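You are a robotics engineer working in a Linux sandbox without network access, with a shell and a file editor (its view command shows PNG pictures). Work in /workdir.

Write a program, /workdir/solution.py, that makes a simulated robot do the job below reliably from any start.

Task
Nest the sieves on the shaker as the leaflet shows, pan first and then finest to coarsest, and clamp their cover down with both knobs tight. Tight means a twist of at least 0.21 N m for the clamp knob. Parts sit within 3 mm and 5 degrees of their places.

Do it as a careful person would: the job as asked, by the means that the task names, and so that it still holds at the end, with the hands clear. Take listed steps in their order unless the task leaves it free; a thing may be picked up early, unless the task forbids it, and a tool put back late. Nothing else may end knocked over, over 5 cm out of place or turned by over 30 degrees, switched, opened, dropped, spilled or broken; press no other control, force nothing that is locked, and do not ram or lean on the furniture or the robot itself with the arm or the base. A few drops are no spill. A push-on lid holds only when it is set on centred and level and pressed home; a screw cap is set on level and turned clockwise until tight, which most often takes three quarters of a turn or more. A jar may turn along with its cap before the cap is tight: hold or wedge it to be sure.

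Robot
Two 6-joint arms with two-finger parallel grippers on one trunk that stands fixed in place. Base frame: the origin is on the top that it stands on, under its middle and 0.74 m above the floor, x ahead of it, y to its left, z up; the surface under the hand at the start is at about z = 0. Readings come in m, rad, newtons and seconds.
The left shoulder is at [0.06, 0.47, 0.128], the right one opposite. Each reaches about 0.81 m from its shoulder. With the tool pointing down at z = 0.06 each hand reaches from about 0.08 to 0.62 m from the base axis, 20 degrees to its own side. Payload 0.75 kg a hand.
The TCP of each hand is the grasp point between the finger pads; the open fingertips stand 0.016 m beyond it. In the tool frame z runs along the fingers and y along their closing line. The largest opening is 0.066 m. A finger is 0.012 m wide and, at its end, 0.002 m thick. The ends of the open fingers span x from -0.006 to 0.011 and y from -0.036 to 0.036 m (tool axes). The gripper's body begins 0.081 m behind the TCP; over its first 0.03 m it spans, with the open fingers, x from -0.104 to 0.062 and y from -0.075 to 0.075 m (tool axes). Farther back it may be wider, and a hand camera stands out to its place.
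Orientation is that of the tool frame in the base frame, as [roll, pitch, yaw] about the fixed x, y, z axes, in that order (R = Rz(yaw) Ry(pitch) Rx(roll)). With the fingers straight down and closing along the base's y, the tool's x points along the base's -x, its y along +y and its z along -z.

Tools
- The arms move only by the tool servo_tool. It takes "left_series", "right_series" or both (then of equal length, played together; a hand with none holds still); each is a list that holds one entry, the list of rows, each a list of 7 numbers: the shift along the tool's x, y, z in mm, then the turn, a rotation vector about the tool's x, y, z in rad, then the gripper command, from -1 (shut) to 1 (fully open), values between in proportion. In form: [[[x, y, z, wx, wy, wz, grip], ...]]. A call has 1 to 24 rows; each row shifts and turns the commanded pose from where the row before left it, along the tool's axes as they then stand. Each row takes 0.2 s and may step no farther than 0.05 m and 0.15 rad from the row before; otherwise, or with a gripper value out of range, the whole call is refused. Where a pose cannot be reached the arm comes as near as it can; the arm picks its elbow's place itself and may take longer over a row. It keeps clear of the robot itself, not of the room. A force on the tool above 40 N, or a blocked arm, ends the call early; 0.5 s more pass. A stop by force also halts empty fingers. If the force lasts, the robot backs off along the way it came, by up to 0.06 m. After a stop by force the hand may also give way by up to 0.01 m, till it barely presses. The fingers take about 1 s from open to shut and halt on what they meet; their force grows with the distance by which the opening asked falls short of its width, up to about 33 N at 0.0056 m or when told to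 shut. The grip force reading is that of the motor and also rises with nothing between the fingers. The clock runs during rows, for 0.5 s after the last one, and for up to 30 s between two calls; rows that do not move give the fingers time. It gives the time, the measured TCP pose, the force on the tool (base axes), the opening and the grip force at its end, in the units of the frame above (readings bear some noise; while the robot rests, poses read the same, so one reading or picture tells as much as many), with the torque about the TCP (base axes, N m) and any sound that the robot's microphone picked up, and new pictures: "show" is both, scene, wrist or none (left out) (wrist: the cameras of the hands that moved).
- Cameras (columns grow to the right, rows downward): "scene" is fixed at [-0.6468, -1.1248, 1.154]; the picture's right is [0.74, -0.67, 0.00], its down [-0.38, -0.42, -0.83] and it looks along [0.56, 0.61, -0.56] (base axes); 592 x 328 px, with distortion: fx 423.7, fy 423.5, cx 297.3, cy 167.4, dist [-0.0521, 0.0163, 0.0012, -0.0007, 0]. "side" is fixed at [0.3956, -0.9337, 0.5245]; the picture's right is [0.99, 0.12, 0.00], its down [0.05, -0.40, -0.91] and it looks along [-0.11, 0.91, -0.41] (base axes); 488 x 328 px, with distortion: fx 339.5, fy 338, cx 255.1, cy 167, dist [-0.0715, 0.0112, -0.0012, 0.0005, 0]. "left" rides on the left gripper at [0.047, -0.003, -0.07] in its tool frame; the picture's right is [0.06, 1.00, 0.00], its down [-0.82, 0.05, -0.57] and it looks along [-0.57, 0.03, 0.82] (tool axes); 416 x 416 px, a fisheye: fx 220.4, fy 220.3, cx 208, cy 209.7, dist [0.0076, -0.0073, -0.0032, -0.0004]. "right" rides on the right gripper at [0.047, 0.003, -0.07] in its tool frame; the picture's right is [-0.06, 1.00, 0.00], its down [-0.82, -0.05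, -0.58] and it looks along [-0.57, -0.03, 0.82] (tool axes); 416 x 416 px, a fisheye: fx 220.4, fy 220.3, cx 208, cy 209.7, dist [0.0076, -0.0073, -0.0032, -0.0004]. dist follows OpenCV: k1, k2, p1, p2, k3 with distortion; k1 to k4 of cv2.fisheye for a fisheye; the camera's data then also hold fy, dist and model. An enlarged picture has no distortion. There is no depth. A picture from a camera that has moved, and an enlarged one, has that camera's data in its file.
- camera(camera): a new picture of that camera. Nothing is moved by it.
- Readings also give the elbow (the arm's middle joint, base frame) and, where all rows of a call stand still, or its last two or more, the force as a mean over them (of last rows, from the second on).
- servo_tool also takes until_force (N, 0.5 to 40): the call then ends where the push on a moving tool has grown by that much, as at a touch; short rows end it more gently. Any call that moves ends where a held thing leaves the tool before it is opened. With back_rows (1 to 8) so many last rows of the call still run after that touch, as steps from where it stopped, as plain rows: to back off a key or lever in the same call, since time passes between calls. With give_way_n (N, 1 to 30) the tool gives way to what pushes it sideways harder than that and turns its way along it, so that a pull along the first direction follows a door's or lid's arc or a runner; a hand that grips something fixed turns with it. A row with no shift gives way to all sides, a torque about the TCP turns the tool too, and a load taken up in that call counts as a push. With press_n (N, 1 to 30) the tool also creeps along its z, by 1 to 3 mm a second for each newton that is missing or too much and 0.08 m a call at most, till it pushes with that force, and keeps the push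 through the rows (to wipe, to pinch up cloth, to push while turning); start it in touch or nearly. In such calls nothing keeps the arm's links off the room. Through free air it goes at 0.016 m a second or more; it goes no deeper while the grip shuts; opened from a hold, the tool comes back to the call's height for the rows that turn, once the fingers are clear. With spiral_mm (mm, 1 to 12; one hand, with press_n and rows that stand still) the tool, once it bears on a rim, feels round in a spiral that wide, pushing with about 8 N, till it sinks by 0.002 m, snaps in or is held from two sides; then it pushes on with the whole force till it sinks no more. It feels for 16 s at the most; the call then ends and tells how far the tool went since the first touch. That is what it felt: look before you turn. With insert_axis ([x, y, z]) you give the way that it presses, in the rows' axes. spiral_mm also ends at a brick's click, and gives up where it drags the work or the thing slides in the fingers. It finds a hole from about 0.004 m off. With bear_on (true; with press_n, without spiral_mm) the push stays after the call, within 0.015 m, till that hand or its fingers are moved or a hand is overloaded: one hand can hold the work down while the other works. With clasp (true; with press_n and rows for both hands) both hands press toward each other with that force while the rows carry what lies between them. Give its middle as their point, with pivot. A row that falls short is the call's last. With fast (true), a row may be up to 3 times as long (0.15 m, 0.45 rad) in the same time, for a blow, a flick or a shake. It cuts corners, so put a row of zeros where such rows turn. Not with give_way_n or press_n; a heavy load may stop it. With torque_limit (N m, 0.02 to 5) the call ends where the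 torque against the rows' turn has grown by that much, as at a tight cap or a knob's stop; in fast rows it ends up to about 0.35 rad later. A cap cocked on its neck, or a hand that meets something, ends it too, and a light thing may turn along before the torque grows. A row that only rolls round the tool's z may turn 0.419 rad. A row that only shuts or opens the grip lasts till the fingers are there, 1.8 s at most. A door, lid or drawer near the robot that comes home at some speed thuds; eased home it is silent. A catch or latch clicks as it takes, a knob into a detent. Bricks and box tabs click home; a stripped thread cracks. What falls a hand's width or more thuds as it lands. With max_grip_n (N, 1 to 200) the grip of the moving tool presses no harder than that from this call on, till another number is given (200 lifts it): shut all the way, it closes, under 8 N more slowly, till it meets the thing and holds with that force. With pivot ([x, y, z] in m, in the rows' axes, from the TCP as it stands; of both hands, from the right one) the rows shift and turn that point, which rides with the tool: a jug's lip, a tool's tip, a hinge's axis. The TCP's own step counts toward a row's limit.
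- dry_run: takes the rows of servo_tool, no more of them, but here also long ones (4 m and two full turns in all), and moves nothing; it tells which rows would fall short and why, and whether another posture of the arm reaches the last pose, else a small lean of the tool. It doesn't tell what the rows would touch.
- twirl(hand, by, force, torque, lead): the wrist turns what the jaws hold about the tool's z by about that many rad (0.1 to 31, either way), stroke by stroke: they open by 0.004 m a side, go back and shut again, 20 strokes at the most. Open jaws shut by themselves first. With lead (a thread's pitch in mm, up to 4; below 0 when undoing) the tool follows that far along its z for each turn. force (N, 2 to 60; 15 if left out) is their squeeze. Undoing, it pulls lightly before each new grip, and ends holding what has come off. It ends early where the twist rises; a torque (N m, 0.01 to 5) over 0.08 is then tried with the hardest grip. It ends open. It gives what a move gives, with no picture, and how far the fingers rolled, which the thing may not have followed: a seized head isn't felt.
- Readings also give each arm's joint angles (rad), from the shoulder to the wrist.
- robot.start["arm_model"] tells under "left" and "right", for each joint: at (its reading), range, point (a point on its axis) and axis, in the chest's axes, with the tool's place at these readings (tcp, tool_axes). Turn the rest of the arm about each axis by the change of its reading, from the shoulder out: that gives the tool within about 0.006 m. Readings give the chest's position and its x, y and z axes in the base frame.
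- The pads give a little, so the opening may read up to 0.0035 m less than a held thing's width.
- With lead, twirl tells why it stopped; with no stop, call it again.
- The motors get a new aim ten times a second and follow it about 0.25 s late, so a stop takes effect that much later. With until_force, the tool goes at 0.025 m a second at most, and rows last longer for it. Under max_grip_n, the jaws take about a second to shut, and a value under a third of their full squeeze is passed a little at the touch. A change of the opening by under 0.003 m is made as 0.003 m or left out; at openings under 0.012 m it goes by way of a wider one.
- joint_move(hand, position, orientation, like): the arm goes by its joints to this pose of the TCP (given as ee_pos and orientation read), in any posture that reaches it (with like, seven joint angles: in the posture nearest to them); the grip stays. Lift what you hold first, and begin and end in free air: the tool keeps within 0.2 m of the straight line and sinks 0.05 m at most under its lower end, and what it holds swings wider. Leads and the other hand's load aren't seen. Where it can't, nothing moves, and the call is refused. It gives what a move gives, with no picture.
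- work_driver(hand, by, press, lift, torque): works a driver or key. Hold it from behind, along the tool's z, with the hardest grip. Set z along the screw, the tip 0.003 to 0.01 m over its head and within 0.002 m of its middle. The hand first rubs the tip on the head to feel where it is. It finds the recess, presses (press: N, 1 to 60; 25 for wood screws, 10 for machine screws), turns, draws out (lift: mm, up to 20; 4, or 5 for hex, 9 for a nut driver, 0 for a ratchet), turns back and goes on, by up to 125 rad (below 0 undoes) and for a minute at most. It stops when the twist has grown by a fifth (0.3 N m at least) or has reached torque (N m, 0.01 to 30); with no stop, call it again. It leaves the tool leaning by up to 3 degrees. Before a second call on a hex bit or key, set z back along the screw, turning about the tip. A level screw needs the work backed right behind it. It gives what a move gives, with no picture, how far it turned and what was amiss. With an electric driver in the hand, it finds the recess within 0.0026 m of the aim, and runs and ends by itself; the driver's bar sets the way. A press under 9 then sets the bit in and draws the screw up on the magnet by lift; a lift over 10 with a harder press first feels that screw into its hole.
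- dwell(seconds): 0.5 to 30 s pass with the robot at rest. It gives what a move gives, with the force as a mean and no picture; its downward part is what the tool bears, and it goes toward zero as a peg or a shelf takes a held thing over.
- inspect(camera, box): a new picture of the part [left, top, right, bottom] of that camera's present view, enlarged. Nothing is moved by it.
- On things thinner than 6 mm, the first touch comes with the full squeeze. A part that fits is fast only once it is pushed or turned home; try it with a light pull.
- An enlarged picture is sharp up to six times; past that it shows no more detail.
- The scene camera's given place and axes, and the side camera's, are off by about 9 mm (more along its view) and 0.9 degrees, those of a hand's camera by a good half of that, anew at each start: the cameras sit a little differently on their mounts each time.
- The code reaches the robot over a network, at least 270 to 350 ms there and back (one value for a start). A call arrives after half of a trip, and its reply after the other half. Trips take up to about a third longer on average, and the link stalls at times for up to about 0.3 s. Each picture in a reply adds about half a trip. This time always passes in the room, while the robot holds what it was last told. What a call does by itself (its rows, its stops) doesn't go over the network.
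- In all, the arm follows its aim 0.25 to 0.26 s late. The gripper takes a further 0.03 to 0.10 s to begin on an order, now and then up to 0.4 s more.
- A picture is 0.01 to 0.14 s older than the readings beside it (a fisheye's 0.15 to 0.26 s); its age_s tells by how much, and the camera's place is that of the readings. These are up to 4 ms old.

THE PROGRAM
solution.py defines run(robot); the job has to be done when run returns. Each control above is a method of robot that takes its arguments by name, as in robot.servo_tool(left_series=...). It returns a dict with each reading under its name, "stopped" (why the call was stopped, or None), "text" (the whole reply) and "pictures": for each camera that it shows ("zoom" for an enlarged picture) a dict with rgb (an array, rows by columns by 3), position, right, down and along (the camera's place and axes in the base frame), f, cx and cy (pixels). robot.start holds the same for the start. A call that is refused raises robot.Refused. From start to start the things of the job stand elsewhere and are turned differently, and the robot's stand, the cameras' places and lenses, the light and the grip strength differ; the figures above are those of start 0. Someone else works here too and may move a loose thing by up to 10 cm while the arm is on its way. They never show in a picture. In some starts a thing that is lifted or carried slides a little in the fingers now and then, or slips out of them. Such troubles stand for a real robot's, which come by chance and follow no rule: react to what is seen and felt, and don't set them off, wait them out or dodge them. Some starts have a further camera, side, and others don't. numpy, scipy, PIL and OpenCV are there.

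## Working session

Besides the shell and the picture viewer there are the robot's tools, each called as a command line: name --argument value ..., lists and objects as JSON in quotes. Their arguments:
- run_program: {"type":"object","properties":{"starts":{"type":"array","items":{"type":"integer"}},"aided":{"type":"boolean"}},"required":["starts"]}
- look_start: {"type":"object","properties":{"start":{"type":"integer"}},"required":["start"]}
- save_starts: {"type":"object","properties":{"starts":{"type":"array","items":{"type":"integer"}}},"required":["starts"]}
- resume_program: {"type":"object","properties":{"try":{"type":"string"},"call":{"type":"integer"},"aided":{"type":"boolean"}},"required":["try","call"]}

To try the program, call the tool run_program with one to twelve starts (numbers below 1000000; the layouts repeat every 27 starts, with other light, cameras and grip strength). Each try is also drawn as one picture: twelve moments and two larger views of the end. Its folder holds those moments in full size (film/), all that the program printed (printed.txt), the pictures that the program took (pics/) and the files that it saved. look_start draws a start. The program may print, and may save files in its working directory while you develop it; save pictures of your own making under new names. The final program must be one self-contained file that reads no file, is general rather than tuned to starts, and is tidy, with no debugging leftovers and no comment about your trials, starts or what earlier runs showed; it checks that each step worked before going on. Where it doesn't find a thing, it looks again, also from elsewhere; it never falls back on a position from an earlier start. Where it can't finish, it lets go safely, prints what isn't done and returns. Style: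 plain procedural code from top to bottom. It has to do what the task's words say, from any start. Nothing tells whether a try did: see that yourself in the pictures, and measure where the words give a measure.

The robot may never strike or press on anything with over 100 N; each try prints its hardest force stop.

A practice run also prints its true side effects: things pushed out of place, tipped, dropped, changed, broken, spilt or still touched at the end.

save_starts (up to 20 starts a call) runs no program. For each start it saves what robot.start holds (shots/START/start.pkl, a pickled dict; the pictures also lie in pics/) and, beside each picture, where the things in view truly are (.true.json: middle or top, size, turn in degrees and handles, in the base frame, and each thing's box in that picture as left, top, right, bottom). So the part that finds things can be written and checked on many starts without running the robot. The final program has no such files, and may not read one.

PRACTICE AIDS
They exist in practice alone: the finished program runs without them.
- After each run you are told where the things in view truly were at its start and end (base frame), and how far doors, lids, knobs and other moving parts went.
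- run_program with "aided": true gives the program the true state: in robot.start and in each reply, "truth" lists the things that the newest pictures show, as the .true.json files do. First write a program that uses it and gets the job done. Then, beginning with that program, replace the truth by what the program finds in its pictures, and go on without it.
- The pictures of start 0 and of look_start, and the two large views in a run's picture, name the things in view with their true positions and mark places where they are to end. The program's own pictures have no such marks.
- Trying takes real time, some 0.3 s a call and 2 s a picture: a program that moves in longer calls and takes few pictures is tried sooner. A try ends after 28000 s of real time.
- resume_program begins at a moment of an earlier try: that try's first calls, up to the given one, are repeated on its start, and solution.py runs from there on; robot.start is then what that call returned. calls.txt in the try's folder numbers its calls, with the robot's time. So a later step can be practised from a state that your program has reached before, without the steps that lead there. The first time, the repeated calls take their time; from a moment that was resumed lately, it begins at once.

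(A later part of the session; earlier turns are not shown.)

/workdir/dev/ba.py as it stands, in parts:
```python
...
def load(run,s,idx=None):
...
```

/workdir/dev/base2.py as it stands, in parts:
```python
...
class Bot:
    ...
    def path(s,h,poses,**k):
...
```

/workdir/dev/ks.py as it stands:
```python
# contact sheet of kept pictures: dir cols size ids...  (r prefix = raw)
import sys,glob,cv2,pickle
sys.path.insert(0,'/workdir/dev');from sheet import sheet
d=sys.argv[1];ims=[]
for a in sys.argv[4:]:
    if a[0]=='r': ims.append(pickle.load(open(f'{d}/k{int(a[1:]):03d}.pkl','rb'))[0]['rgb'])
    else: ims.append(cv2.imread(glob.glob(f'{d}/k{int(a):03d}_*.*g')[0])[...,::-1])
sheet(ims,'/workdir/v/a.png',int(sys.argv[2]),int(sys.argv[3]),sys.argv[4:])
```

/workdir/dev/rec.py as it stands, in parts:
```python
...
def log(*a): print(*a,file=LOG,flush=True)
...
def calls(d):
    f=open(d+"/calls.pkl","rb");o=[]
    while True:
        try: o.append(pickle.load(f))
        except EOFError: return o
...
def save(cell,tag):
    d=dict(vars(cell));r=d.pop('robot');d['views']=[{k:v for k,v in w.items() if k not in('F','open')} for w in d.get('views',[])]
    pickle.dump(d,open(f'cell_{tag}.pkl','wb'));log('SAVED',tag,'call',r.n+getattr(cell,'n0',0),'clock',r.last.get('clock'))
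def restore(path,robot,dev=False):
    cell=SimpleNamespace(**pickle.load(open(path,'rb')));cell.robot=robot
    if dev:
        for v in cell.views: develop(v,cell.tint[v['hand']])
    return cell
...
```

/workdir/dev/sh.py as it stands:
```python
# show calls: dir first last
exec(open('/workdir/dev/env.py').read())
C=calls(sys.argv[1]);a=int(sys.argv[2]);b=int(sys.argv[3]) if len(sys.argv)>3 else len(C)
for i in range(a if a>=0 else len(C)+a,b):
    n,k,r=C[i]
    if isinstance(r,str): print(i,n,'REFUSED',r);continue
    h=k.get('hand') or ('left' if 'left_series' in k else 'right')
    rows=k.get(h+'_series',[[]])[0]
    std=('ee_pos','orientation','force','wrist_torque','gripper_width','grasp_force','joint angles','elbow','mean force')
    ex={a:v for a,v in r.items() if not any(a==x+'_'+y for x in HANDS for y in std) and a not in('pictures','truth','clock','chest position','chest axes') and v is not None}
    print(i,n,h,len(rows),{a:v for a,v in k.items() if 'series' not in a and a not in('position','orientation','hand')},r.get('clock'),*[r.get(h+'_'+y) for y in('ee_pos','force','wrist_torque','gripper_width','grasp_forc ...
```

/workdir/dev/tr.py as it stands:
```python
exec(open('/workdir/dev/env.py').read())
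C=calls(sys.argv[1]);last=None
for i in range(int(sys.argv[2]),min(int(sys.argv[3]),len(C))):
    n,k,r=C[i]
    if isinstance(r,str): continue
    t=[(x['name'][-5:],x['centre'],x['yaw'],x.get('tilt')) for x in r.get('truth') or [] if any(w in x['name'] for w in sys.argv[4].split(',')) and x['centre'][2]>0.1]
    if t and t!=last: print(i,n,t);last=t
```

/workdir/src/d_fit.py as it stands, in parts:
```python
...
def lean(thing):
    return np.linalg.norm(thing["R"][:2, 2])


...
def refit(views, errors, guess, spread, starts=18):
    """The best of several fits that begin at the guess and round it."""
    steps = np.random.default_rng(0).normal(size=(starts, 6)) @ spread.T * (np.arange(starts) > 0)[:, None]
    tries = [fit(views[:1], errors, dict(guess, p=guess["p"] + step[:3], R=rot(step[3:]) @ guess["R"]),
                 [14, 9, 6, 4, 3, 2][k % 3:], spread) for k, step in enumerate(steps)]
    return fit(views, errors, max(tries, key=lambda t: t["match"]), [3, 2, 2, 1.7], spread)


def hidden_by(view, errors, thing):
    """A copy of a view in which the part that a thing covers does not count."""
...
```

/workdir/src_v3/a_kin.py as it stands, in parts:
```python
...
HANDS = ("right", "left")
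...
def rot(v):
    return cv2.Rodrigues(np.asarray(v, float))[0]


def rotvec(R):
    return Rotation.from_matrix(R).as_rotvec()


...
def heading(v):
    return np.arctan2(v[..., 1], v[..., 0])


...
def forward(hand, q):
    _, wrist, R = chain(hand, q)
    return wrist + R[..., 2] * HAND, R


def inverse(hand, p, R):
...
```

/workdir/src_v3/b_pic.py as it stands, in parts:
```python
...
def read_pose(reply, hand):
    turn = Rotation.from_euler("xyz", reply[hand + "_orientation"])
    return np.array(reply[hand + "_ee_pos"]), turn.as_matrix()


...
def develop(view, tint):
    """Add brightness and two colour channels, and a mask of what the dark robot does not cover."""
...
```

```bash
cd /workdir && cat > dev/slips.py <<'EOF'
exec(open('/workdir/dev/env.py').read())
import glob
for d in sorted(glob.glob('runs/02[79]_*')+glob.glob('runs/03[1-9]_*')+glob.glob('runs/04*')) if len(sys.argv)<2 else sys.argv[1:]:
    if not os.path.exists(d+'/calls.pkl'): continue
    C=calls(d);held={h:None for h in HANDS};o=[];picks=0
    for i,(n,k,r) in enumerate(C):
        if isinstance(r,str): continue
        for h in HANDS:
            if h+'_gripper_width' not in r: continue
            rows=k.get(h+'_series',[[]])[0];w=r[h+'_gripper_width'];z=r[h+'_ee_pos'][2]
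            if rows and rows[-1][6]>-0.99: held[h]=None
            elif rows and not held[h] and w>0.001 and z<0.2: held[h]=(i,r['clock'],w,np.array(r[h+'_ee_pos']));picks+=1
            if held[h] and w<0.0005:
                a=held[h];o.append('call %d (grasp %d) width %.1f after %.1f s, dz %.0f, dxy %.0f %s rows %d'%(i,a[0],a[2]*1e3,r['clock']-a[1],(z-a[3][2])*1e3,np.linalg.norm((r[h+'_ee_pos']-a[3])[:2])*1e3,(r.get('stopped') or '')[:18],len(rows)));held[h]=None
    print(d,'picks',picks,*['\n     '+x for x in o])
EOF
python dev/slips.py; grep -h "^   gap [6-9]\.\|^   gap 1[0-9]\." runs/0{27,29,31}_*/log.txt | awk '{print $(NF-1)}' | tr -d ']' | sort -n | tr '\n' ' '
```

```text
runs/027_start0 picks 8
runs/027_start1 picks 11
runs/027_start2 picks 8
runs/027_start3 picks 5
runs/029_start12 picks 13
runs/029_start13 picks 12
runs/029_start15 picks 9 
     call 237 (grasp 236) width 2.7 after 2.5 s, dz 40, dxy 2 stopped in row 6 ( rows 6
runs/029_start17 picks 11 
     call 151 (grasp 150) width 3.6 after 2.3 s, dz 32, dxy 2 stopped in row 5 ( rows 6
runs/029_start19 picks 10
runs/029_start2 picks 11
runs/029_start24 picks 10
runs/029_start26 picks 10
runs/029_start3 picks 11
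runs/029_start4 picks 1
runs/029_start8 picks 10
runs/029_start9 picks 11
runs/031_start12 picks 10 
     call 355 (grasp 354) width 16.8 after 2.5 s, dz 37, dxy 2 stopped in row 5 ( rows 5 
     call 434 (grasp 406) width 35.5 after 56.6 s, dz 274, dxy 256 stopped in row 4 ( rows 4
runs/031_start13 picks 13
runs/031_start15 picks 11 
     call 115 (grasp 114) width 3.5 after 2.3 s, dz 32, dxy 2 stopped in row 5 ( rows 6
runs/031_start17 picks 14 
     call 185 (grasp 183) width 3.6 after 3.2 s, dz 39, dxy 1  rows 0
runs/031_start2 picks 12
runs/031_start24 picks 12
runs/031_start26 picks 15 
     call 118 (grasp 114) width 2.6 after 7.2 s, dz 59, dxy 109 stopped in row 6 ( rows 24 
     call 141 (grasp 137) width 3.7 after 8.2 s, dz 74, dxy 125 stopped in row 11  rows 24 
     call 427 (grasp 425) width 2.3 after 3.1 s, dz 41, dxy 2  rows 0
runs/031_start4 picks 12
     227.9 229.3 229.5 229.6 229.6 229.7 229.7 229.8 229.8 229.9 229.9 229.9 230.1 230.2 230.3 230.3 230.4 230.4 230.4 230.5 230.5 230.6 230.7 230.9 232.7 232.8 232.8 232.8 232.8 232.9 232.9 233.1 233.2 234.2 
```

```bash
cd /workdir && python dev/ks.py runs/031_start12 2 620 58 59 60 61 && python - <<'EOF'
exec(open('/workdir/dev/env.py').read())
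C=calls('runs/031_start12')
k=C[422][1];p,R=np.array(k['position']),Rotation.from_euler('xyz',k['orientation']).as_matrix();R0=R;print(p)
for i in (423,424,427):
    for row in C[i][1]['right_series'][0]: p=p+R@np.array(row[:3])/1e3;R=R@rot(row[3:6])
    pm,Rm=read_pose(C[i][2],'right');print(i,p,np.degrees(rotvec(R@R0.T)),pm,np.degrees(rotvec(Rm@R0.T)),C[i][2]['right_joint angles'],inverse('right',p,R))
EOF
grep -n -A3 -B3 "bar is not in the fingers" runs/031_start17/log.txt | cut -c1-200; grep -n -B8 "held thing left" runs/031_start26/log.txt | cut -c1-200 | head -40
```

```text
[0.381  0.0063 0.2596]
423 [ 0.3802 -0.0022  0.2849] [13.7852  2.4567  2.7738] [0.3799 0.006  0.2447] [10.0101  4.9404  2.8705] [0.768, 0.335, 0.0, 1.33, 0.838, 0.939, -1.182] [ 0.752   0.2748  1.3226  0.8655  0.941  -1.1962]
424 [ 0.3802 -0.0027  0.2867] [14.9045  2.6866  3.0126] [0.3796 0.0059 0.2447] [11.4206  5.5922  2.9073] [0.763, 0.333, 0.0, 1.347, 0.878, 0.932, -1.211] [ 0.7461  0.2715  1.3323  0.8966  0.9385 -1.2206]
427 [ 0.3768 -0.0173  0.2981] [28.0717  3.2531  4.3341] [0.373  0.0035 0.2423] [20.4529  6.98    4.2881] [0.733, 0.305, 0.0, 1.489, 1.168, 0.885, -1.477] [ 0.6844  0.2083  1.524   1.2897  0.9019 -1.5777]
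153-   above [-0.3 -0.1  4.7]
154-   load [-7.2  0.2 -0.8] turn [14.1  4.  -3.8] 0.4 131 width 0.0392
155-      k 47 call 360 [('p bar', [0.428, 0.087, 0.244], 5)] [19.3, 15.5, 2.0, 0.4]
156:TROUBLE the bar is not in the fingers as it should be call 360
157-   rods: aside 0.6 middle -0.5 highest 0.8
158-   load [  0.   -2.7 -10.7] turn [12.2 -8.2  1.9] 0.76 135 width 0.0356
159-      k 48 call 365 [('p bar', [0.168, 0.145, 0.032], 15)] 
17-   load [-0.8  0.6 -0.2] turn [-0.1  0.1 -1.6] 0.83 128 width 0.0287
18-      k 5 call 100 [(' knob', [0.141, 0.157, 0.048], 1)] 
19-SAVED 1 call 104 clock 204.2
20-pan right merit 0.0267 tilt 40.0 stop None call 104
21-   hover pan [ 0.2 -0.  -1.2] 0.72 114
22-      k 6 call 108  
23-   load [-1.7  1.3  0.6] turn [-0.5 -0.2 -1. ] 0.7 63 width 0.0026
24-      k 7 call 117 [('h pan', [0.516, -0.225, 0.054], 0)] [1.8, 1.0, 1.1, 0.9, 0.6]
25:call 118 stopped: stopped in row 6 (right hand): the held thing left the tool; the commanded pose is now the measured one
26:TROUBLE the right arm fell short: stopped in row 6 (right hand): the held thing left the tool; the commanded pose is now the measured one call 118
27-   look_for pan [ 0.4612 -0.2037 -0.    ] 0.71 0.72
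28-      k 9 call 129  
29-pan right merit 0.0262 tilt 40.0 stop None call 129
30-   hover pan [ 0.5  0.3 -1. ] 0.8 114
31-      k 10 call 132  
32-   load [-1.  -0.6 -2.1] turn [-0.6  3.4  1.1] 0.76 64 width 0.0032
33-      k 11 call 140 [('h pan', [0.472, -0.201, 0.054], 3)] [0.9, 1.7, 2.0, 0.7]
34:call 141 stopped: stopped in row 11 (right hand): the held thing left the tool; the commanded pose is now the measured one
35:TROUBLE the right arm fell short: stopped in row 11 (right hand): the held thing left the tool; the commanded pose is now the measured one call 141
```

View /workdir/v/a.png

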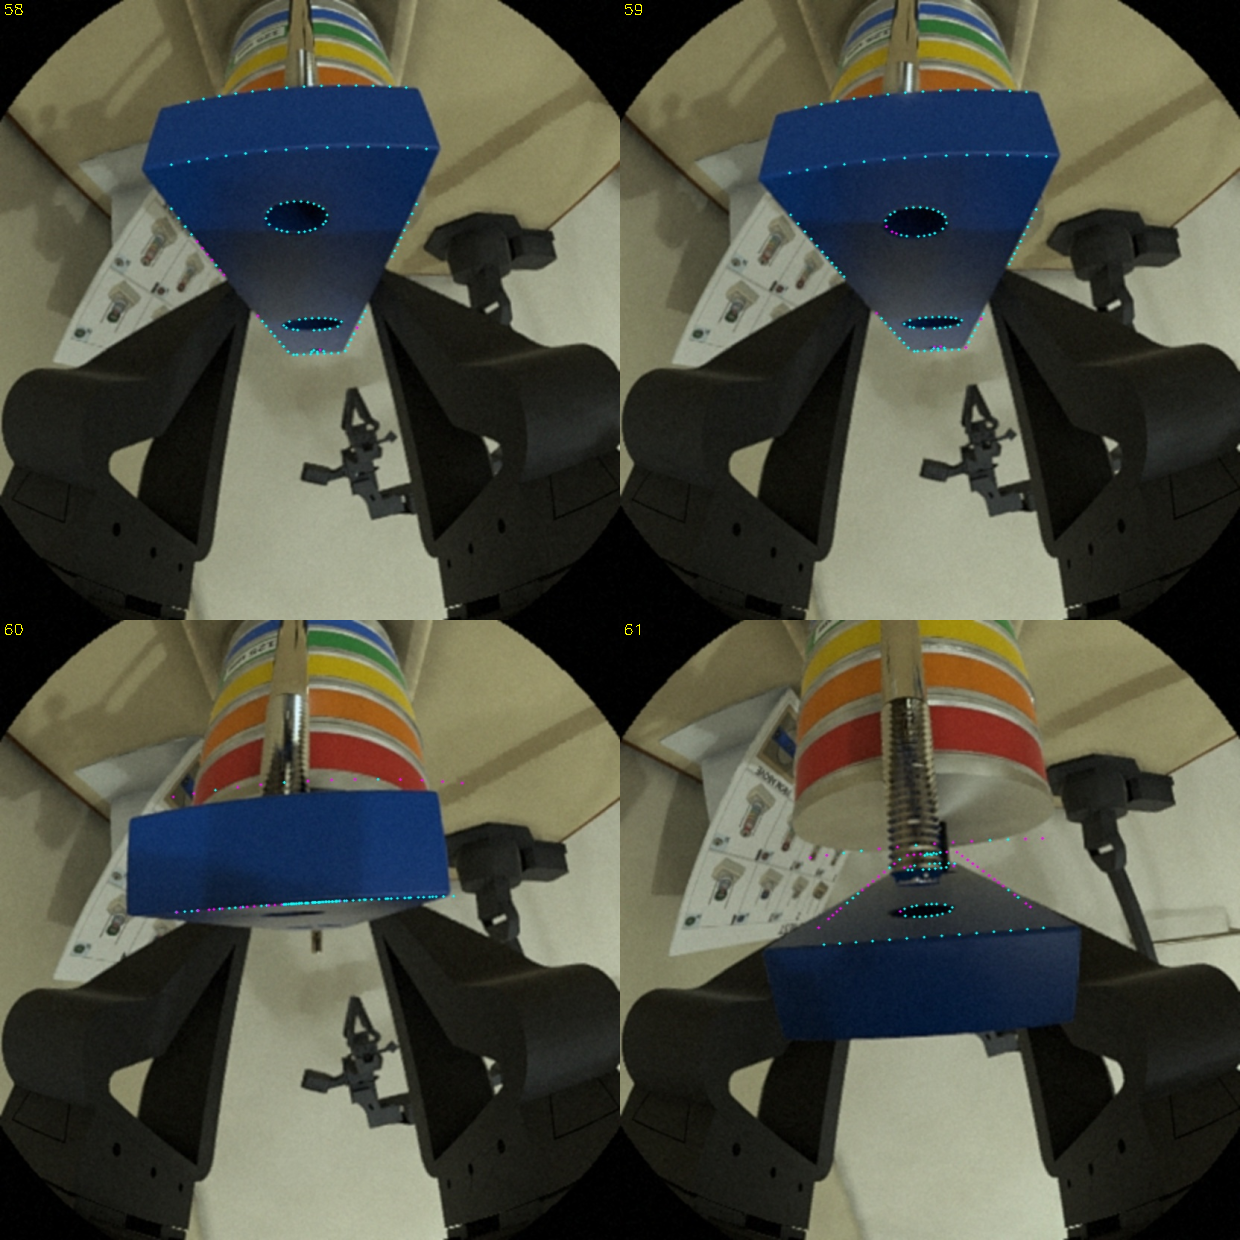

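```bash
cd /workdir && sed -n '14,32p;143,175p' runs/031_start17/log.txt | cut -c1-200; python dev/tr.py runs/031_start17 345 362 bar; python dev/sh.py runs/031_start17 345 361 | cut -c1-200;  python dev/ks.py runs/031_start17 2 520 45 46 47 48
```

```text
   hover pan [ 1.6  0.  -2.5] 0.8 114
      k 1 call 84  
   load [-2.4 -0.8  0.7] turn [-0.5 -0.2 -1.2] 0.69 51 width 0.0031
      k 2 call 90 [('h pan', [0.612, -0.176, 0.052], 1)] [0.4, 0.4]
   load [ 3.   2.3 -2.6] turn [ 6.2 -5.6 -2.8] 0.79 56 width 0.0025
      k 3 call 94 [('h pan', [0.436, 0.09, 0.105], 8)] 
   below [-0.5 -1.   0.3] 0.64 72 mouth [-0.5 -1.   0.3] inward [ 0.3  0.5 -0. ]
TROUBLE out of reach call 94
   rods: aside 3.0 middle -150.3 highest -150.3
   not level
   load [-2.2  0.7 -1.7] turn [-0.8  3.6  0.1] 0.57 54 width 0.0025
      k 4 call 100 [('h pan', [0.17, 0.007, 0.055], 1)] 
pan left merit 0.0243 tilt 40.0 stop None call 104
   hover pan [ 0.3 -2.1  1.5] 0.8 88
      k 5 call 110  
   load [ 0.9  2.5 -0.4] turn [-0.5  0.2 -1.7] 0.76 38 width 0.0039
      k 6 call 116 [('h pan', [0.17, 0.012, 0.053], 1)] [0.8, 0.8]
   load [-0.5 -2.5 -1.3] turn [-0.1  0.3 -0.4] 0.75 38 width 0.0039
      k 7 call 120 [('h pan', [0.433, 0.087, 0.106], 1)] 
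   placed cover [ 0.7 -1.3  0.6] lean 0.3 0.78 86
      k 43 call 340 [('cover', [0.435, 0.088, 0.217], 0)] [1.3, 1.1, 1.1, 0.8]
SAVED 8 call 340 clock None
bar left merit 0.0209 tilt 15.0 stop None call 340
   hover bar [-0.2  1.1  0.2] 0.92 144
      k 44 call 343 [('cover', [0.435, 0.088, 0.217], 0)] 
   load [-0.9 -0.9  0.6] turn [-0.9  0.4  0.4] 0.88 133 width 0.0356
      k 45 call 350 [('p bar', [0.264, 0.081, 0.043], 0)] [0.5, 1.6, 0.4]
   load [-0.5  0.3 -3.2] turn [ 4.7  1.  -2.3] 0.8 135 width 0.0358
      k 46 call 353 [('p bar', [0.419, 0.08, 0.25], 5)] 
   above [-0.3 -0.1  4.7]
   load [-7.2  0.2 -0.8] turn [14.1  4.  -3.8] 0.4 131 width 0.0392
      k 47 call 360 [('p bar', [0.428, 0.087, 0.244], 5)] [19.3, 15.5, 2.0, 0.4]
TROUBLE the bar is not in the fingers as it should be call 360
   rods: aside 0.6 middle -0.5 highest 0.8
   load [  0.   -2.7 -10.7] turn [12.2 -8.2  1.9] 0.76 135 width 0.0356
      k 48 call 365 [('p bar', [0.168, 0.145, 0.032], 15)] 
bar left merit 0.0242 tilt 25.0 stop None call 369
   hover bar [ 0.4 -1.1  0.2] 0.91 136
      k 49 call 372 [('cover', [0.435, 0.088, 0.217], 0)] 
   load [ 0.3 -1.2 -0. ] turn [-0.2  0.3 -0.7] 0.81 126 width 0.0356
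      k 50 call 378 [('p bar', [0.166, 0.147, 0.042], 0)] [0.5, 0.7]
   load [-1.2  0.2  0.4] turn [-0.   0.9  0.1] 0.73 126 width 0.0356
      k 51 call 381 [('p bar', [0.435, 0.091, 0.253], 1)] 
   above [1.1 0.6 2.9]
   load [-0.4  0.2 -0.5] turn [0.5 0.6 0. ] 0.77 126 width 0.0356
      k 52 call 391 [('p bar', [0.435, 0.089, 0.247], 2)] [2.4, 1.1, 1.1, 1.6, 1.6, 2.0]
   rods: aside 1.2 middle 0.6 highest 1.4
   spiral [('the left tool went since the first touch', [-0.001, 0.0011, -0.0001])] 
   load [ 0.   1.  -0.1] turn [ 1.5  0.  -0. ] 0.67 124 width 0.0356
      k 53 call 395 [('p bar', [0.435, 0.09, 0.218], 4)] 
   rods: aside 1.3 middle -28.5 highest -27.5
   on [  0.3   1.3 -28.5]
351 servo_tool [('p bar', [0.419, 0.08, 0.25], 86.0, 5)]
352 dwell [('p bar', [0.419, 0.08, 0.25], 85.0, 5)]
354 servo_tool [('p bar', [0.419, 0.078, 0.244], 85.0, 3)]
355 servo_tool [('p bar', [0.421, 0.078, 0.245], 83.0, 4)]
356 servo_tool [('p bar', [0.427, 0.086, 0.251], 80.0, 6)]
357 servo_tool [('p bar', [0.427, 0.086, 0.249], 79.0, 5)]
358 servo_tool [('p bar', [0.428, 0.087, 0.244], 78.0, 5)]
359 dwell [('p bar', [0.428, 0.087, 0.244], 79.0, 5)]
361 dwell [('p bar', [0.428, 0.086, 0.244], 79.0, 5)]
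345 servo_tool left 4 {} 637.9 [0.2479, 0.1028, 0.0238] [0.8, -0.4, 3.4] [0.13, 0.06, -0.02] 0.0487 0.1 {"left joints allow a turn about the tool's z of": [3.142, -2.793]}
346 servo_tool left 3 {} 639.4 [0.246, 0.102, 0.0229] [0.4, -0.4, 3.6] [0.15, 0.06, -0.01] 0.0487 0.0 {"left joints allow a turn about the tool's z of": [3.142, -2.793]}
347 servo_tool left 2 {} 641.0 [0.2456, 0.102, 0.0221] [0.3, 1.4, 1.3] [-0.17, -0.08, 0.11] 0.0356 27.1 {"left joints allow a turn about the tool's z of": [3.142, -2.793]}
348 servo_tool left 6 {} 643.1 [0.245, 0.1027, 0.0581] [-0.5, -0.7, -8.6] [-0.1, -0.02, 0.08] 0.0356 27.3 {"left joints allow a turn about the tool's z of": [3.142, -2.793]}
349 dwell right 0 {'seconds': 0.5} 644.4 [0.3283, -0.4651, 0.2987] [-0.2, -0.2, -0.6] [-0.02, -0.02, 0.02] 0.0661 0.1 {}
350 camera right 0 {'camera': 'left'} None None None None None None {'taken': ''}
351 servo_tool left 17 {} 650.1 [0.4188, 0.1082, 0.2687] [-19.4, 13.5, -10.4] [-0.13, 0.11, -0.65] 0.0358 26.5 {"left joints allow a turn about the tool's z of": [2.269, -3.84]}
352 dwell right 0 {'seconds': 0.5} 651.5 [0.3282, -0.4651, 0.2987] [-0.6, -0.4, -0.7] [0.03, 0.0, 0.0] 0.0661 0.0 {}
353 camera right 0 {'camera': 'left'} None None None None None None {'taken': ''}
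354 servo_tool left 12 {} 655.5 [0.4201, 0.1078, 0.2626] [5.0, -9.9, 6.5] [0.41, 0.34, -1.01] 0.0364 27.3 {"left joints allow a turn about the tool's z of": [2.269, -3.84]}
355 servo_tool left 3 {} 656.9 [0.4229, 0.1088, 0.2642] [-4.5, -5.0, -4.9] [0.14, 0.41, -1.14] 0.037 26.6 {"left joints allow a turn about the tool's z of": [2.269, -3.665]}
356 servo_tool left 3 {} 658.5 [0.4305, 0.1174, 0.2716] [-9.6, -0.5, -7.6] [-0.04, 0.1, -1.12] 0.0389 26.8 {"left joints allow a turn about the tool's z of": [2.269, -3.665]}
357 servo_tool left 3 {} 660.0 [0.4316, 0.1181, 0.2683] [2.7, -9.9, 5.3] [0.27, 0.5, -1.11] 0.0392 27.0 {"left joints allow a turn about the tool's z of": [2.269, -3.665]}
358 servo_tool left 6 {} 662.0 [0.4323, 0.1186, 0.263] [4.6, -4.9, 10.9] [0.42, 0.29, -0.66] 0.0392 27.3 {"left joints allow a turn about the tool's z of": [2.094, -3.84]}
359 dwell right 0 {'seconds': 0.5} 663.4 [0.3282, -0.4651, 0.2987] [-0.6, 0.5, 0.3] [-0.03, 0.04, -0.04] 0.0661 0.1 {}
360 camera right 0 {'camera': 'left'} None None None None None None {'taken': ''}
```

View /workdir/v/a.png

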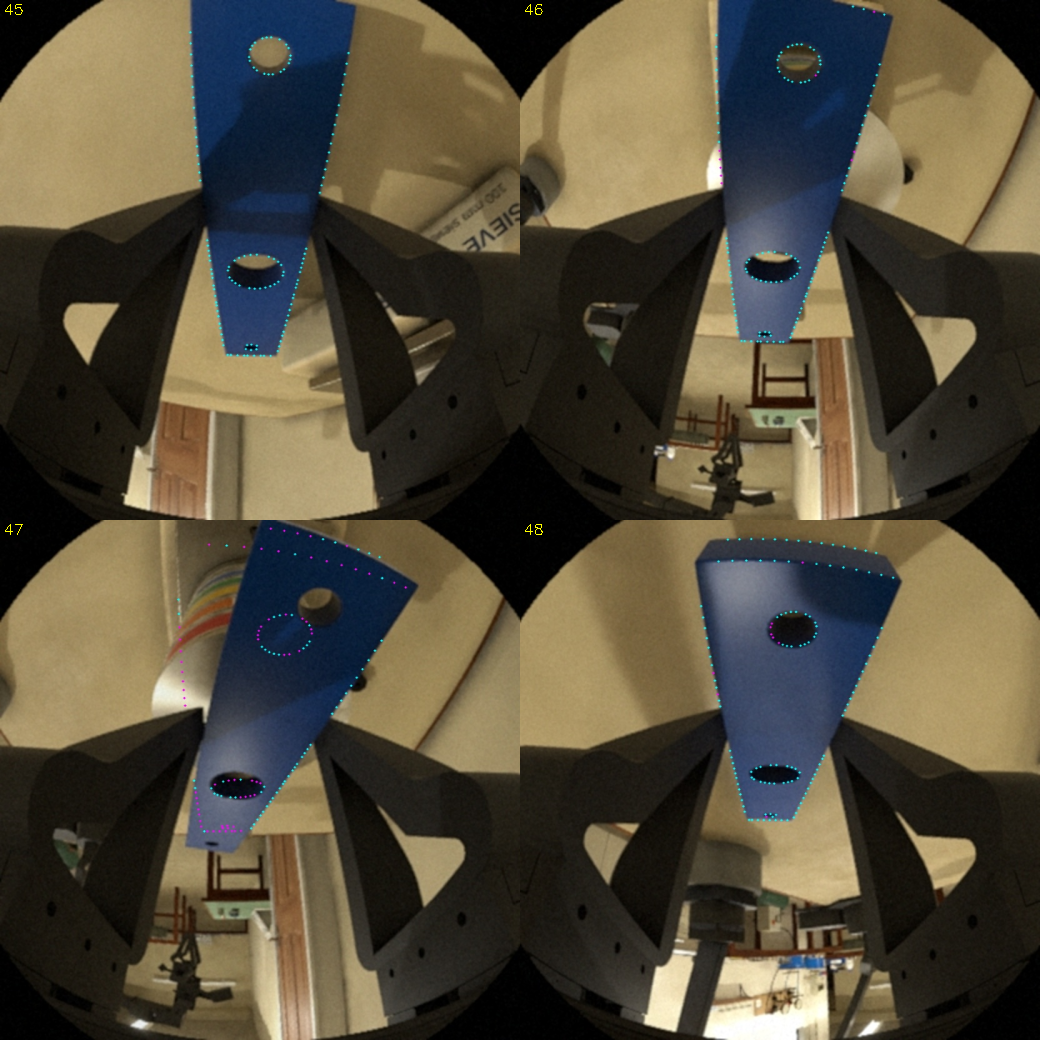

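```bash
cd /workdir && cat > dev/t53.py <<'EOF'
exec(open('/workdir/dev/env.py').read())
import glob,re
rows=[]
for d in sorted(glob.glob('runs/029_*')+glob.glob('runs/03[1-9]_*')):
    if not os.path.exists(d+'/cell_8.pkl'): continue
    cell=restore(d+'/cell_8.pkl',None);C=calls(d);sh=cell.things['shaker']
    tsh=np.array([min((.335,.385,.435),key=lambda v:abs(v-sh['p'][0])),min((-.06,-.01,.04,.09),key=lambda v:abs(v-sh['p'][1]))])
    for m in re.finditer(r'k (\d+) call (\d+)',open(d+'/log.txt').read()):
        k,c=map(int,m.groups())
        if not os.path.exists(f'{d}/k{k:03d}_bar.jpg'): continue
        v,th,err,tint=pickle.load(open(f'{d}/k{k:03d}.pkl','rb'));bar=th[0]
        if bar['p'][2]<0.2435 or lean(bar)>0.04: continue
        t=[x for x in C[c][2].get('truth') or [] if 'bar' in x['name']]
        if not t: continue
        e=np.array(t[0]['centre'])-[*tsh,0.006]-(bar['p']-sh['p'])
        v=hidden_by(develop(v,tint[v['hand']]),err,bar);o=[]
        sp=np.diag([0.002,0.002,0.0015,1e-4,1e-4,1e-4])
        for name in('cover','red','shaker'):
            s=refit([v],err,cell.things[name],sp,6);o.append(((s['p']-cell.things[name]['p'])*-1e3).round(1).tolist()+[round(float(s['match']),2),int(s['count'])])
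        print(d[5:],k,v['hand'],'tilt %d'%np.degrees(np.arccos(-forward(v['hand'],v['q'])[1][2,2])),'e',(e*1e3).round(1),*o,flush=True)
        rows.append([*e*1e3,*np.ravel(o)])
rows=np.array(rows);np.save('/tmp/t53.npy',rows)
print('raw',np.sqrt((rows[:,:3]**2).mean(0)))
for j in range(3):
    s=rows[:,3+5*j:6+5*j]*(rows[:,6+5*j:7+5*j]>0.35)
    print(j,[np.sqrt(((rows[:,:3]-a*s)**2).mean(0)) for a in(0.5,1)])
EOF
OMP_NUM_THREADS=1 python dev/t53.py
```

```text
029_start12 48 right tilt 36 e [-1.8 -4.7  3.8] [-9.9, 3.4, -0.4, 0.51, 17] [-1.5, -3.9, -0.4, 0.51, 55] [-2.5, -2.1, 0.4, 0.46, 172]
029_start15 46 left tilt 57 e [-10.2   4.8 -14.8] [-4.0, -3.8, -0.6, 0.61, 76] [-3.9, -4.1, -2.9, 0.39, 164] [-0.1, 1.5, -2.0, 0.4, 161]
029_start19 38 left tilt 24 e [-0.2  0.1  0.4] [0.1, 0.1, -0.4, 0.62, 16] [0.6, -0.4, -3.8, 0.31, 36] [-0.0, -0.0, -0.0, 0.0, 0]
029_start19 41 left tilt 25 e [-0.6  0.3  0.3] [2.4, -1.6, -0.4, 0.65, 16] [2.9, -1.4, -4.4, 0.37, 33] [-0.0, -0.0, -0.0, 0.0, 0]
029_start19 42 left tilt 25 e [-0.6 -0.   0.7] [2.7, -0.9, -0.4, 0.65, 15] [3.1, -1.3, -4.3, 0.34, 36] [-0.0, -0.0, -0.0, 0.0, 0]
029_start19 45 left tilt 30 e [-0.4 -0.   0.4] [2.9, -1.2, -0.4, 0.71, 18] [3.3, -0.9, -4.9, 0.47, 32] [-0.0, -0.0, -0.0, 0.0, 0]
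029_start19 46 left tilt 30 e [-0.6 -0.2 -0. ] [2.5, -1.0, -0.7, 0.69, 17] [3.0, -1.5, -5.0, 0.42, 32] [-0.0, -0.0, -0.0, 0.0, 0]
029_start2 44 right tilt 37 e [ 0.  -0.   0.8] [-1.8, 1.7, 2.1, 0.43, 8] [-1.2, 0.4, 0.9, 0.62, 43] [-0.2, -6.4, -0.7, 0.57, 195]
029_start24 46 left tilt 33 e [-1.  -0.9  0.7] [0.5, 0.4, -0.5, 0.64, 17] [0.7, -0.6, -4.6, 0.35, 38] [4.7, 0.4, 1.9, 0.03, 1]
029_start26 40 right tilt 41 e [ 0.3 -0.7  0.5] [-0.0, -0.0, -0.0, 0.0, 0] [-0.0, -0.0, -0.0, 0.0, 0] [-0.4, -2.9, 0.1, 0.55, 20]
029_start3 38 left tilt 16 e [0.6 0.3 1.2] [-0.5, 0.8, -0.5, 0.69, 30] [-0.5, 1.4, -5.1, 0.28, 85] [4.4, 0.4, 1.9, 0.13, 17]
029_start8 38 right tilt 31 e [-0.9  0.1  0.5] [-1.5, 0.6, -0.2, 0.5, 19] [-2.6, 0.3, -3.9, 0.24, 31] [4.4, 0.4, 2.0, 0.11, 2]
029_start9 41 left tilt 33 e [-0.6 -0.4  0.4] [-0.3, 0.5, -0.4, 0.67, 21] [2.4, 1.7, 1.7, 0.16, 29] [6.7, 0.4, 1.6, 0.37, 3]
031_start12 58 right tilt 37 e [-2.5 -3.8  3.1] [-1.8, -2.3, 0.4, 0.43, 6] [-1.2, -0.9, -0.3, 0.17, 4] [-2.8, -4.8, -0.6, 0.56, 62]
031_start13 47 right tilt 15 e [ 0.9 -0.6  0.8] [0.7, -0.2, 0.0, 0.66, 31] [0.2, 0.4, -4.7, 0.31, 74] [-0.0, -0.0, -0.0, 0.0, 0]
031_start15 41 right tilt 21 e [-0.6 -1.4  0.9] [-1.8, -0.5, -0.5, 0.55, 18] [-4.3, -3.4, -1.5, 0.19, 34] [-1.4, -0.0, -0.2, 0.3, 4]
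031_start17 51 left tilt 26 e [-0.7 -0.6  0.8] [-0.4, 0.3, -0.8, 0.59, 14] [-0.4, -0.4, -1.7, 0.25, 32] [2.8, 0.4, 0.1, 0.16, 1]
031_start2 44 right tilt 42 e [0.4 0.1 0.6] [-0.8, -1.1, 0.3, 0.53, 15] [1.1, -3.3, -1.6, 0.22, 27] [-5.1, -2.5, 0.9, 0.37, 9]
031_start24 48 left tilt 28 e [-1.6  0.9  0.1] [0.1, 0.3, -0.5, 0.65, 16] [-0.4, -1.5, -2.1, 0.24, 35] [-2.3, -1.9, 1.0, 0.36, 3]
031_start26 75 right tilt 41 e [ 0.9 -0.4  1.6] [5.0, 0.8, 2.1, 0.19, 7] [-0.0, -0.0, -0.0, 0.0, 0] [-0.0, -4.0, 0.5, 0.61, 26]
031_start4 56 left tilt 26 e [ 0.1  0.4 -0.3] [-1.2, 1.2, -0.6, 0.64, 14] [1.2, 2.6, -1.4, 0.35, 32] [-2.3, -0.2, 0.5, 0.49, 39]
raw [2.4152 1.7583 3.4684]
0 [array([2.1991, 2.1911, 3.4303]), array([2.7528, 2.7514, 3.4215])]
1 [array([2.1446, 1.8977, 3.3287]), array([2.1188, 2.2353, 3.4614])]
2 [array([2.5446, 1.613 , 3.2692]), array([3.0656, 2.1482, 3.0953])]
```

```bash
cd /workdir && grep -E "merit|below|placed|hover|survey" runs/031_start12/log.txt | cut -c1-150 | head -60; python - <<'EOF'
exec(open('/workdir/dev/env.py').read())
import glob
for d in sorted(glob.glob('runs/031_*'))+['runs/029_start12']:
    c=restore(d+'/cell_0.pkl',None);print(d,c.things['shaker']['p'][:2],np.degrees(heading(c.things['shaker']['R'][:,0])).round(2))
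    for h in HANDS: print('    ',h,c.errors[h])
EOF
```

```text
survey bar [0.1166 0.0221] 0.77 0.71
survey blue [0.1893 0.3511] 0.3 0.56
survey green [ 0.147  -0.1689] 0.33 0.69
survey yellow [0.4075 0.2312] 0.36 0.61
survey orange [ 0.243  -0.3845] 0.25 0.78
survey red [0.197  0.2094] 0.35 0.76
survey cover [0.365  0.4414] 0.53 0.64
survey pan [ 0.5789 -0.2279] 0.64 0.65
survey knob 1 [ 0.3317 -0.121 ] 0.84 0.64
survey knob 2 [ 0.5683 -0.0905] 0.81 0.77
pan right merit 0.0233 tilt 35.0 stop None call 81
   hover pan [ 0.5 -0.5 -2. ] 0.75 113
   below [ 1.4  1.7 -2. ] 0.6 87 mouth [ 1.4  1.7 -2. ] inward [-0.7 -0.8  0. ]
   placed pan [ 1.6  1.3 -1.3] lean 0.2 0.76 110
blue left merit 0.0229 tilt 35.0 stop None call 111
   hover blue [5.  1.9 0.2] 0.1 139
blue left merit 0.0297 tilt 0.0 stop None call 126
   hover blue [0.4 2.8 0.8] 0.81 108
   below [-1.4 -0.9 -0.4] 0.61 18 mouth [ 0.2  0.4 -0.4] inward [-0.9 -0.9  0. ]
   placed blue [ 1.7 -2.1  0.1] lean 1.2 0.78 82
green right merit 0.0253 tilt 30.0 stop None call 160
   hover green [ 1.4  2.4 -1.8] 0.89 122
   below [-1.   4.5 -1.3] 0.72 73 mouth [ 0.7  2.3 -1.3] inward [-1.2 -0.1  0. ]
   placed green [ 0.5  2.3 -1.2] lean 0.3 0.84 167
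yellow left merit 0.0354 tilt 15.0 stop None call 193
   hover yellow [ 1.2 -0.8  1. ] 0.88 122
   below [ 0.2 -3.6  0.4] 0.79 26 mouth [ 0.7 -1.3  0.4] inward [-0.6 -0.5 -0. ]
   placed yellow [ 0.6 -2.8  1.1] lean 1.1 0.81 135
yellow left merit 0.0348 tilt 15.0 stop None call 230
   hover yellow [-0.4  2.   1.5] 0.82 131
   below [-0.2 -3.3  0.2] 0.81 28 mouth [ 0.2 -1.   0.2] inward [-0.3 -0.6 -0. ]
   placed yellow [-0.6 -2.1  0.9] lean 0.7 0.83 134
orange right merit 0.0234 tilt 25.0 stop None call 255
   hover orange [-1.7  1.6  0.2] 0.77 158
   below [ 0.2  3.1 -0.6] 0.84 64 mouth [-0.4  1.  -0.6] inward [0.5 0.6 0. ]
   placed orange [-0.1  0.  -0.9] lean 0.1 0.82 161
red left merit 0.0401 tilt 25.0 stop None call 289
   hover red [ 0.4 -2.1 -0.5] 0.85 138
   below [-0.4 -4.5  1.2] 0.76 49 mouth [-0.5 -4.5  1.2] inward [ 0.2  1.5 -0. ]
   placed red [ 0.4 -3.3  1. ] lean 0.7 0.85 149
red left merit 0.0401 tilt 25.0 stop None call 322
   hover red [0.1 1.4 0.5] 0.86 148
   below [ 0.4 -1.2  0.9] 0.81 48 mouth [ 0.3 -1.2  0.9] inward [-0.1  0.6 -0. ]
   placed red [ 0.5 -0.5  1. ] lean 0.6 0.86 147
cover left merit 0.0429 tilt 25.0 stop None call 348
   hover cover [0.5 0.1 2.1] 0.78 86
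cover left merit 0.0429 tilt 25.0 stop None call 366
   hover cover [-2.9  1.   2.3] 0.88 86
   below [ 0.9 -0.6 -1.1] 0.49 6 mouth [ 1.4 -1.1 -1.1] inward [-1.   0.8  0. ]
   placed cover [0.9 0.1 0.2] lean 0.4 0.81 86
bar right merit 0.0051 tilt 40.0 stop None call 393
   hover bar [ 2.1  2.5 -2.6] 0.9 130
bar left merit 0.0242 tilt 20.0 stop None call 629
   hover bar [-0.8 -7.2  5. ] 0.77 190
runs/031_start12 [0.3822 0.0389] 0.28
     right [-0.0138 -0.0018  0.007   0.0585 -0.0076 -0.0101  0.0081 -0.0006 -0.0016 -0.0015 -0.016  -0.0002]
     left [ 0.0311 -0.0002 -0.0038 -0.0755  0.0385  0.0627 -0.0056 -0.0011  0.0029  0.0037 -0.0019  0.0022]
runs/031_start13 [ 0.3348 -0.0599] -0.0
     right [ 0.0031  0.0011  0.0031 -0.0143  0.0009 -0.0226  0.0056  0.0014 -0.0001 -0.0116 -0.0032 -0.0008]
     left [-0.0008  0.0031 -0.0023 -0.0027  0.0018  0.0148 -0.0024 -0.0027  0.0021 -0.0009 -0.0005  0.0008]
runs/031_start15 [ 0.3865 -0.0099] 0.3
     right [-0.0165 -0.0005 -0.0001  0.0555 -0.0065  0.011   0.0026 -0.0021  0.0013  0.0056 -0.0017  0.0006]
     left [ 0.0058  0.0022 -0.0017 -0.0045  0.0049 -0.0292 -0.0022 -0.0061 -0.0043 -0.0007 -0.0064 -0.0003]
runs/031_start17 [0.4299 0.0894] 0.39
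     right [ 0.0246  0.0064 -0.0011 -0.0586  0.0113  0.0223  0.0014 -0.0007 -0.004  -0.0039 -0.0069  0.0008]
     left [-0.0049  0.005  -0.0011  0.0181  0.0229  0.0517 -0.005   0.0003 -0.0036 -0.0059 -0.0125  0.0017]
runs/031_start2 [0.4276 0.0375] -0.01
     right [ 0.0119 -0.0005  0.009  -0.0451  0.0184  0.0177 -0.0035  0.0027 -0.0069 -0.0068 -0.0019  0.0003]
     left [ 0.0016 -0.0032  0.0088 -0.0192  0.0118 -0.0096  0.0021  0.0005 -0.0018 -0.0032  0.0022 -0.0004]
runs/031_start24 [0.4326 0.0455] 0.63
     right [-0.0097 -0.0001 -0.0024  0.066  -0.0119  0.0518 -0.0014  0.0005 -0.0065 -0.0103  0.0024  0.0016]
     left [-0.0053  0.0101 -0.0055  0.0499  0.0384 -0.043  -0.0027 -0.0001 -0.004   0.0023  0.0079 -0.0014]
runs/031_start26 [0.4278 0.0384] -0.07
     right [ 0.0054 -0.0012  0.0083 -0.026   0.0284 -0.015   0.0029 -0.0027  0.0029 -0.0108  0.0014 -0.0002]
     left [ 0.0116 -0.0028  0.0088 -0.0441  0.0149 -0.0051  0.0054  0.0019 -0.0035 -0.0027  0.0055 -0.0004]
runs/031_start4 [0.4335 0.0951] 0.33
     right [-0.0036  0.002  -0.0078  0.0275  0.003  -0.0336  0.0033 -0.0029  0.0023 -0.0059 -0.0002 -0.0007]
     left [ 0.0034  0.0046 -0.0039  0.0211  0.033  -0.0166 -0.0066 -0.0061 -0.0005  0.0026  0.0031  0.0001]
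runs/029_start12 [0.3822 0.0386] 0.23
     right [-0.014  -0.0018  0.0069  0.0588 -0.0073 -0.0099  0.0084 -0.0007 -0.0014 -0.0016 -0.0164 -0.0002]
     left [ 0.0302  0.0002 -0.005  -0.0751  0.039   0.0621 -0.0057 -0.0014  0.0031  0.0037 -0.002   0.0022]
```

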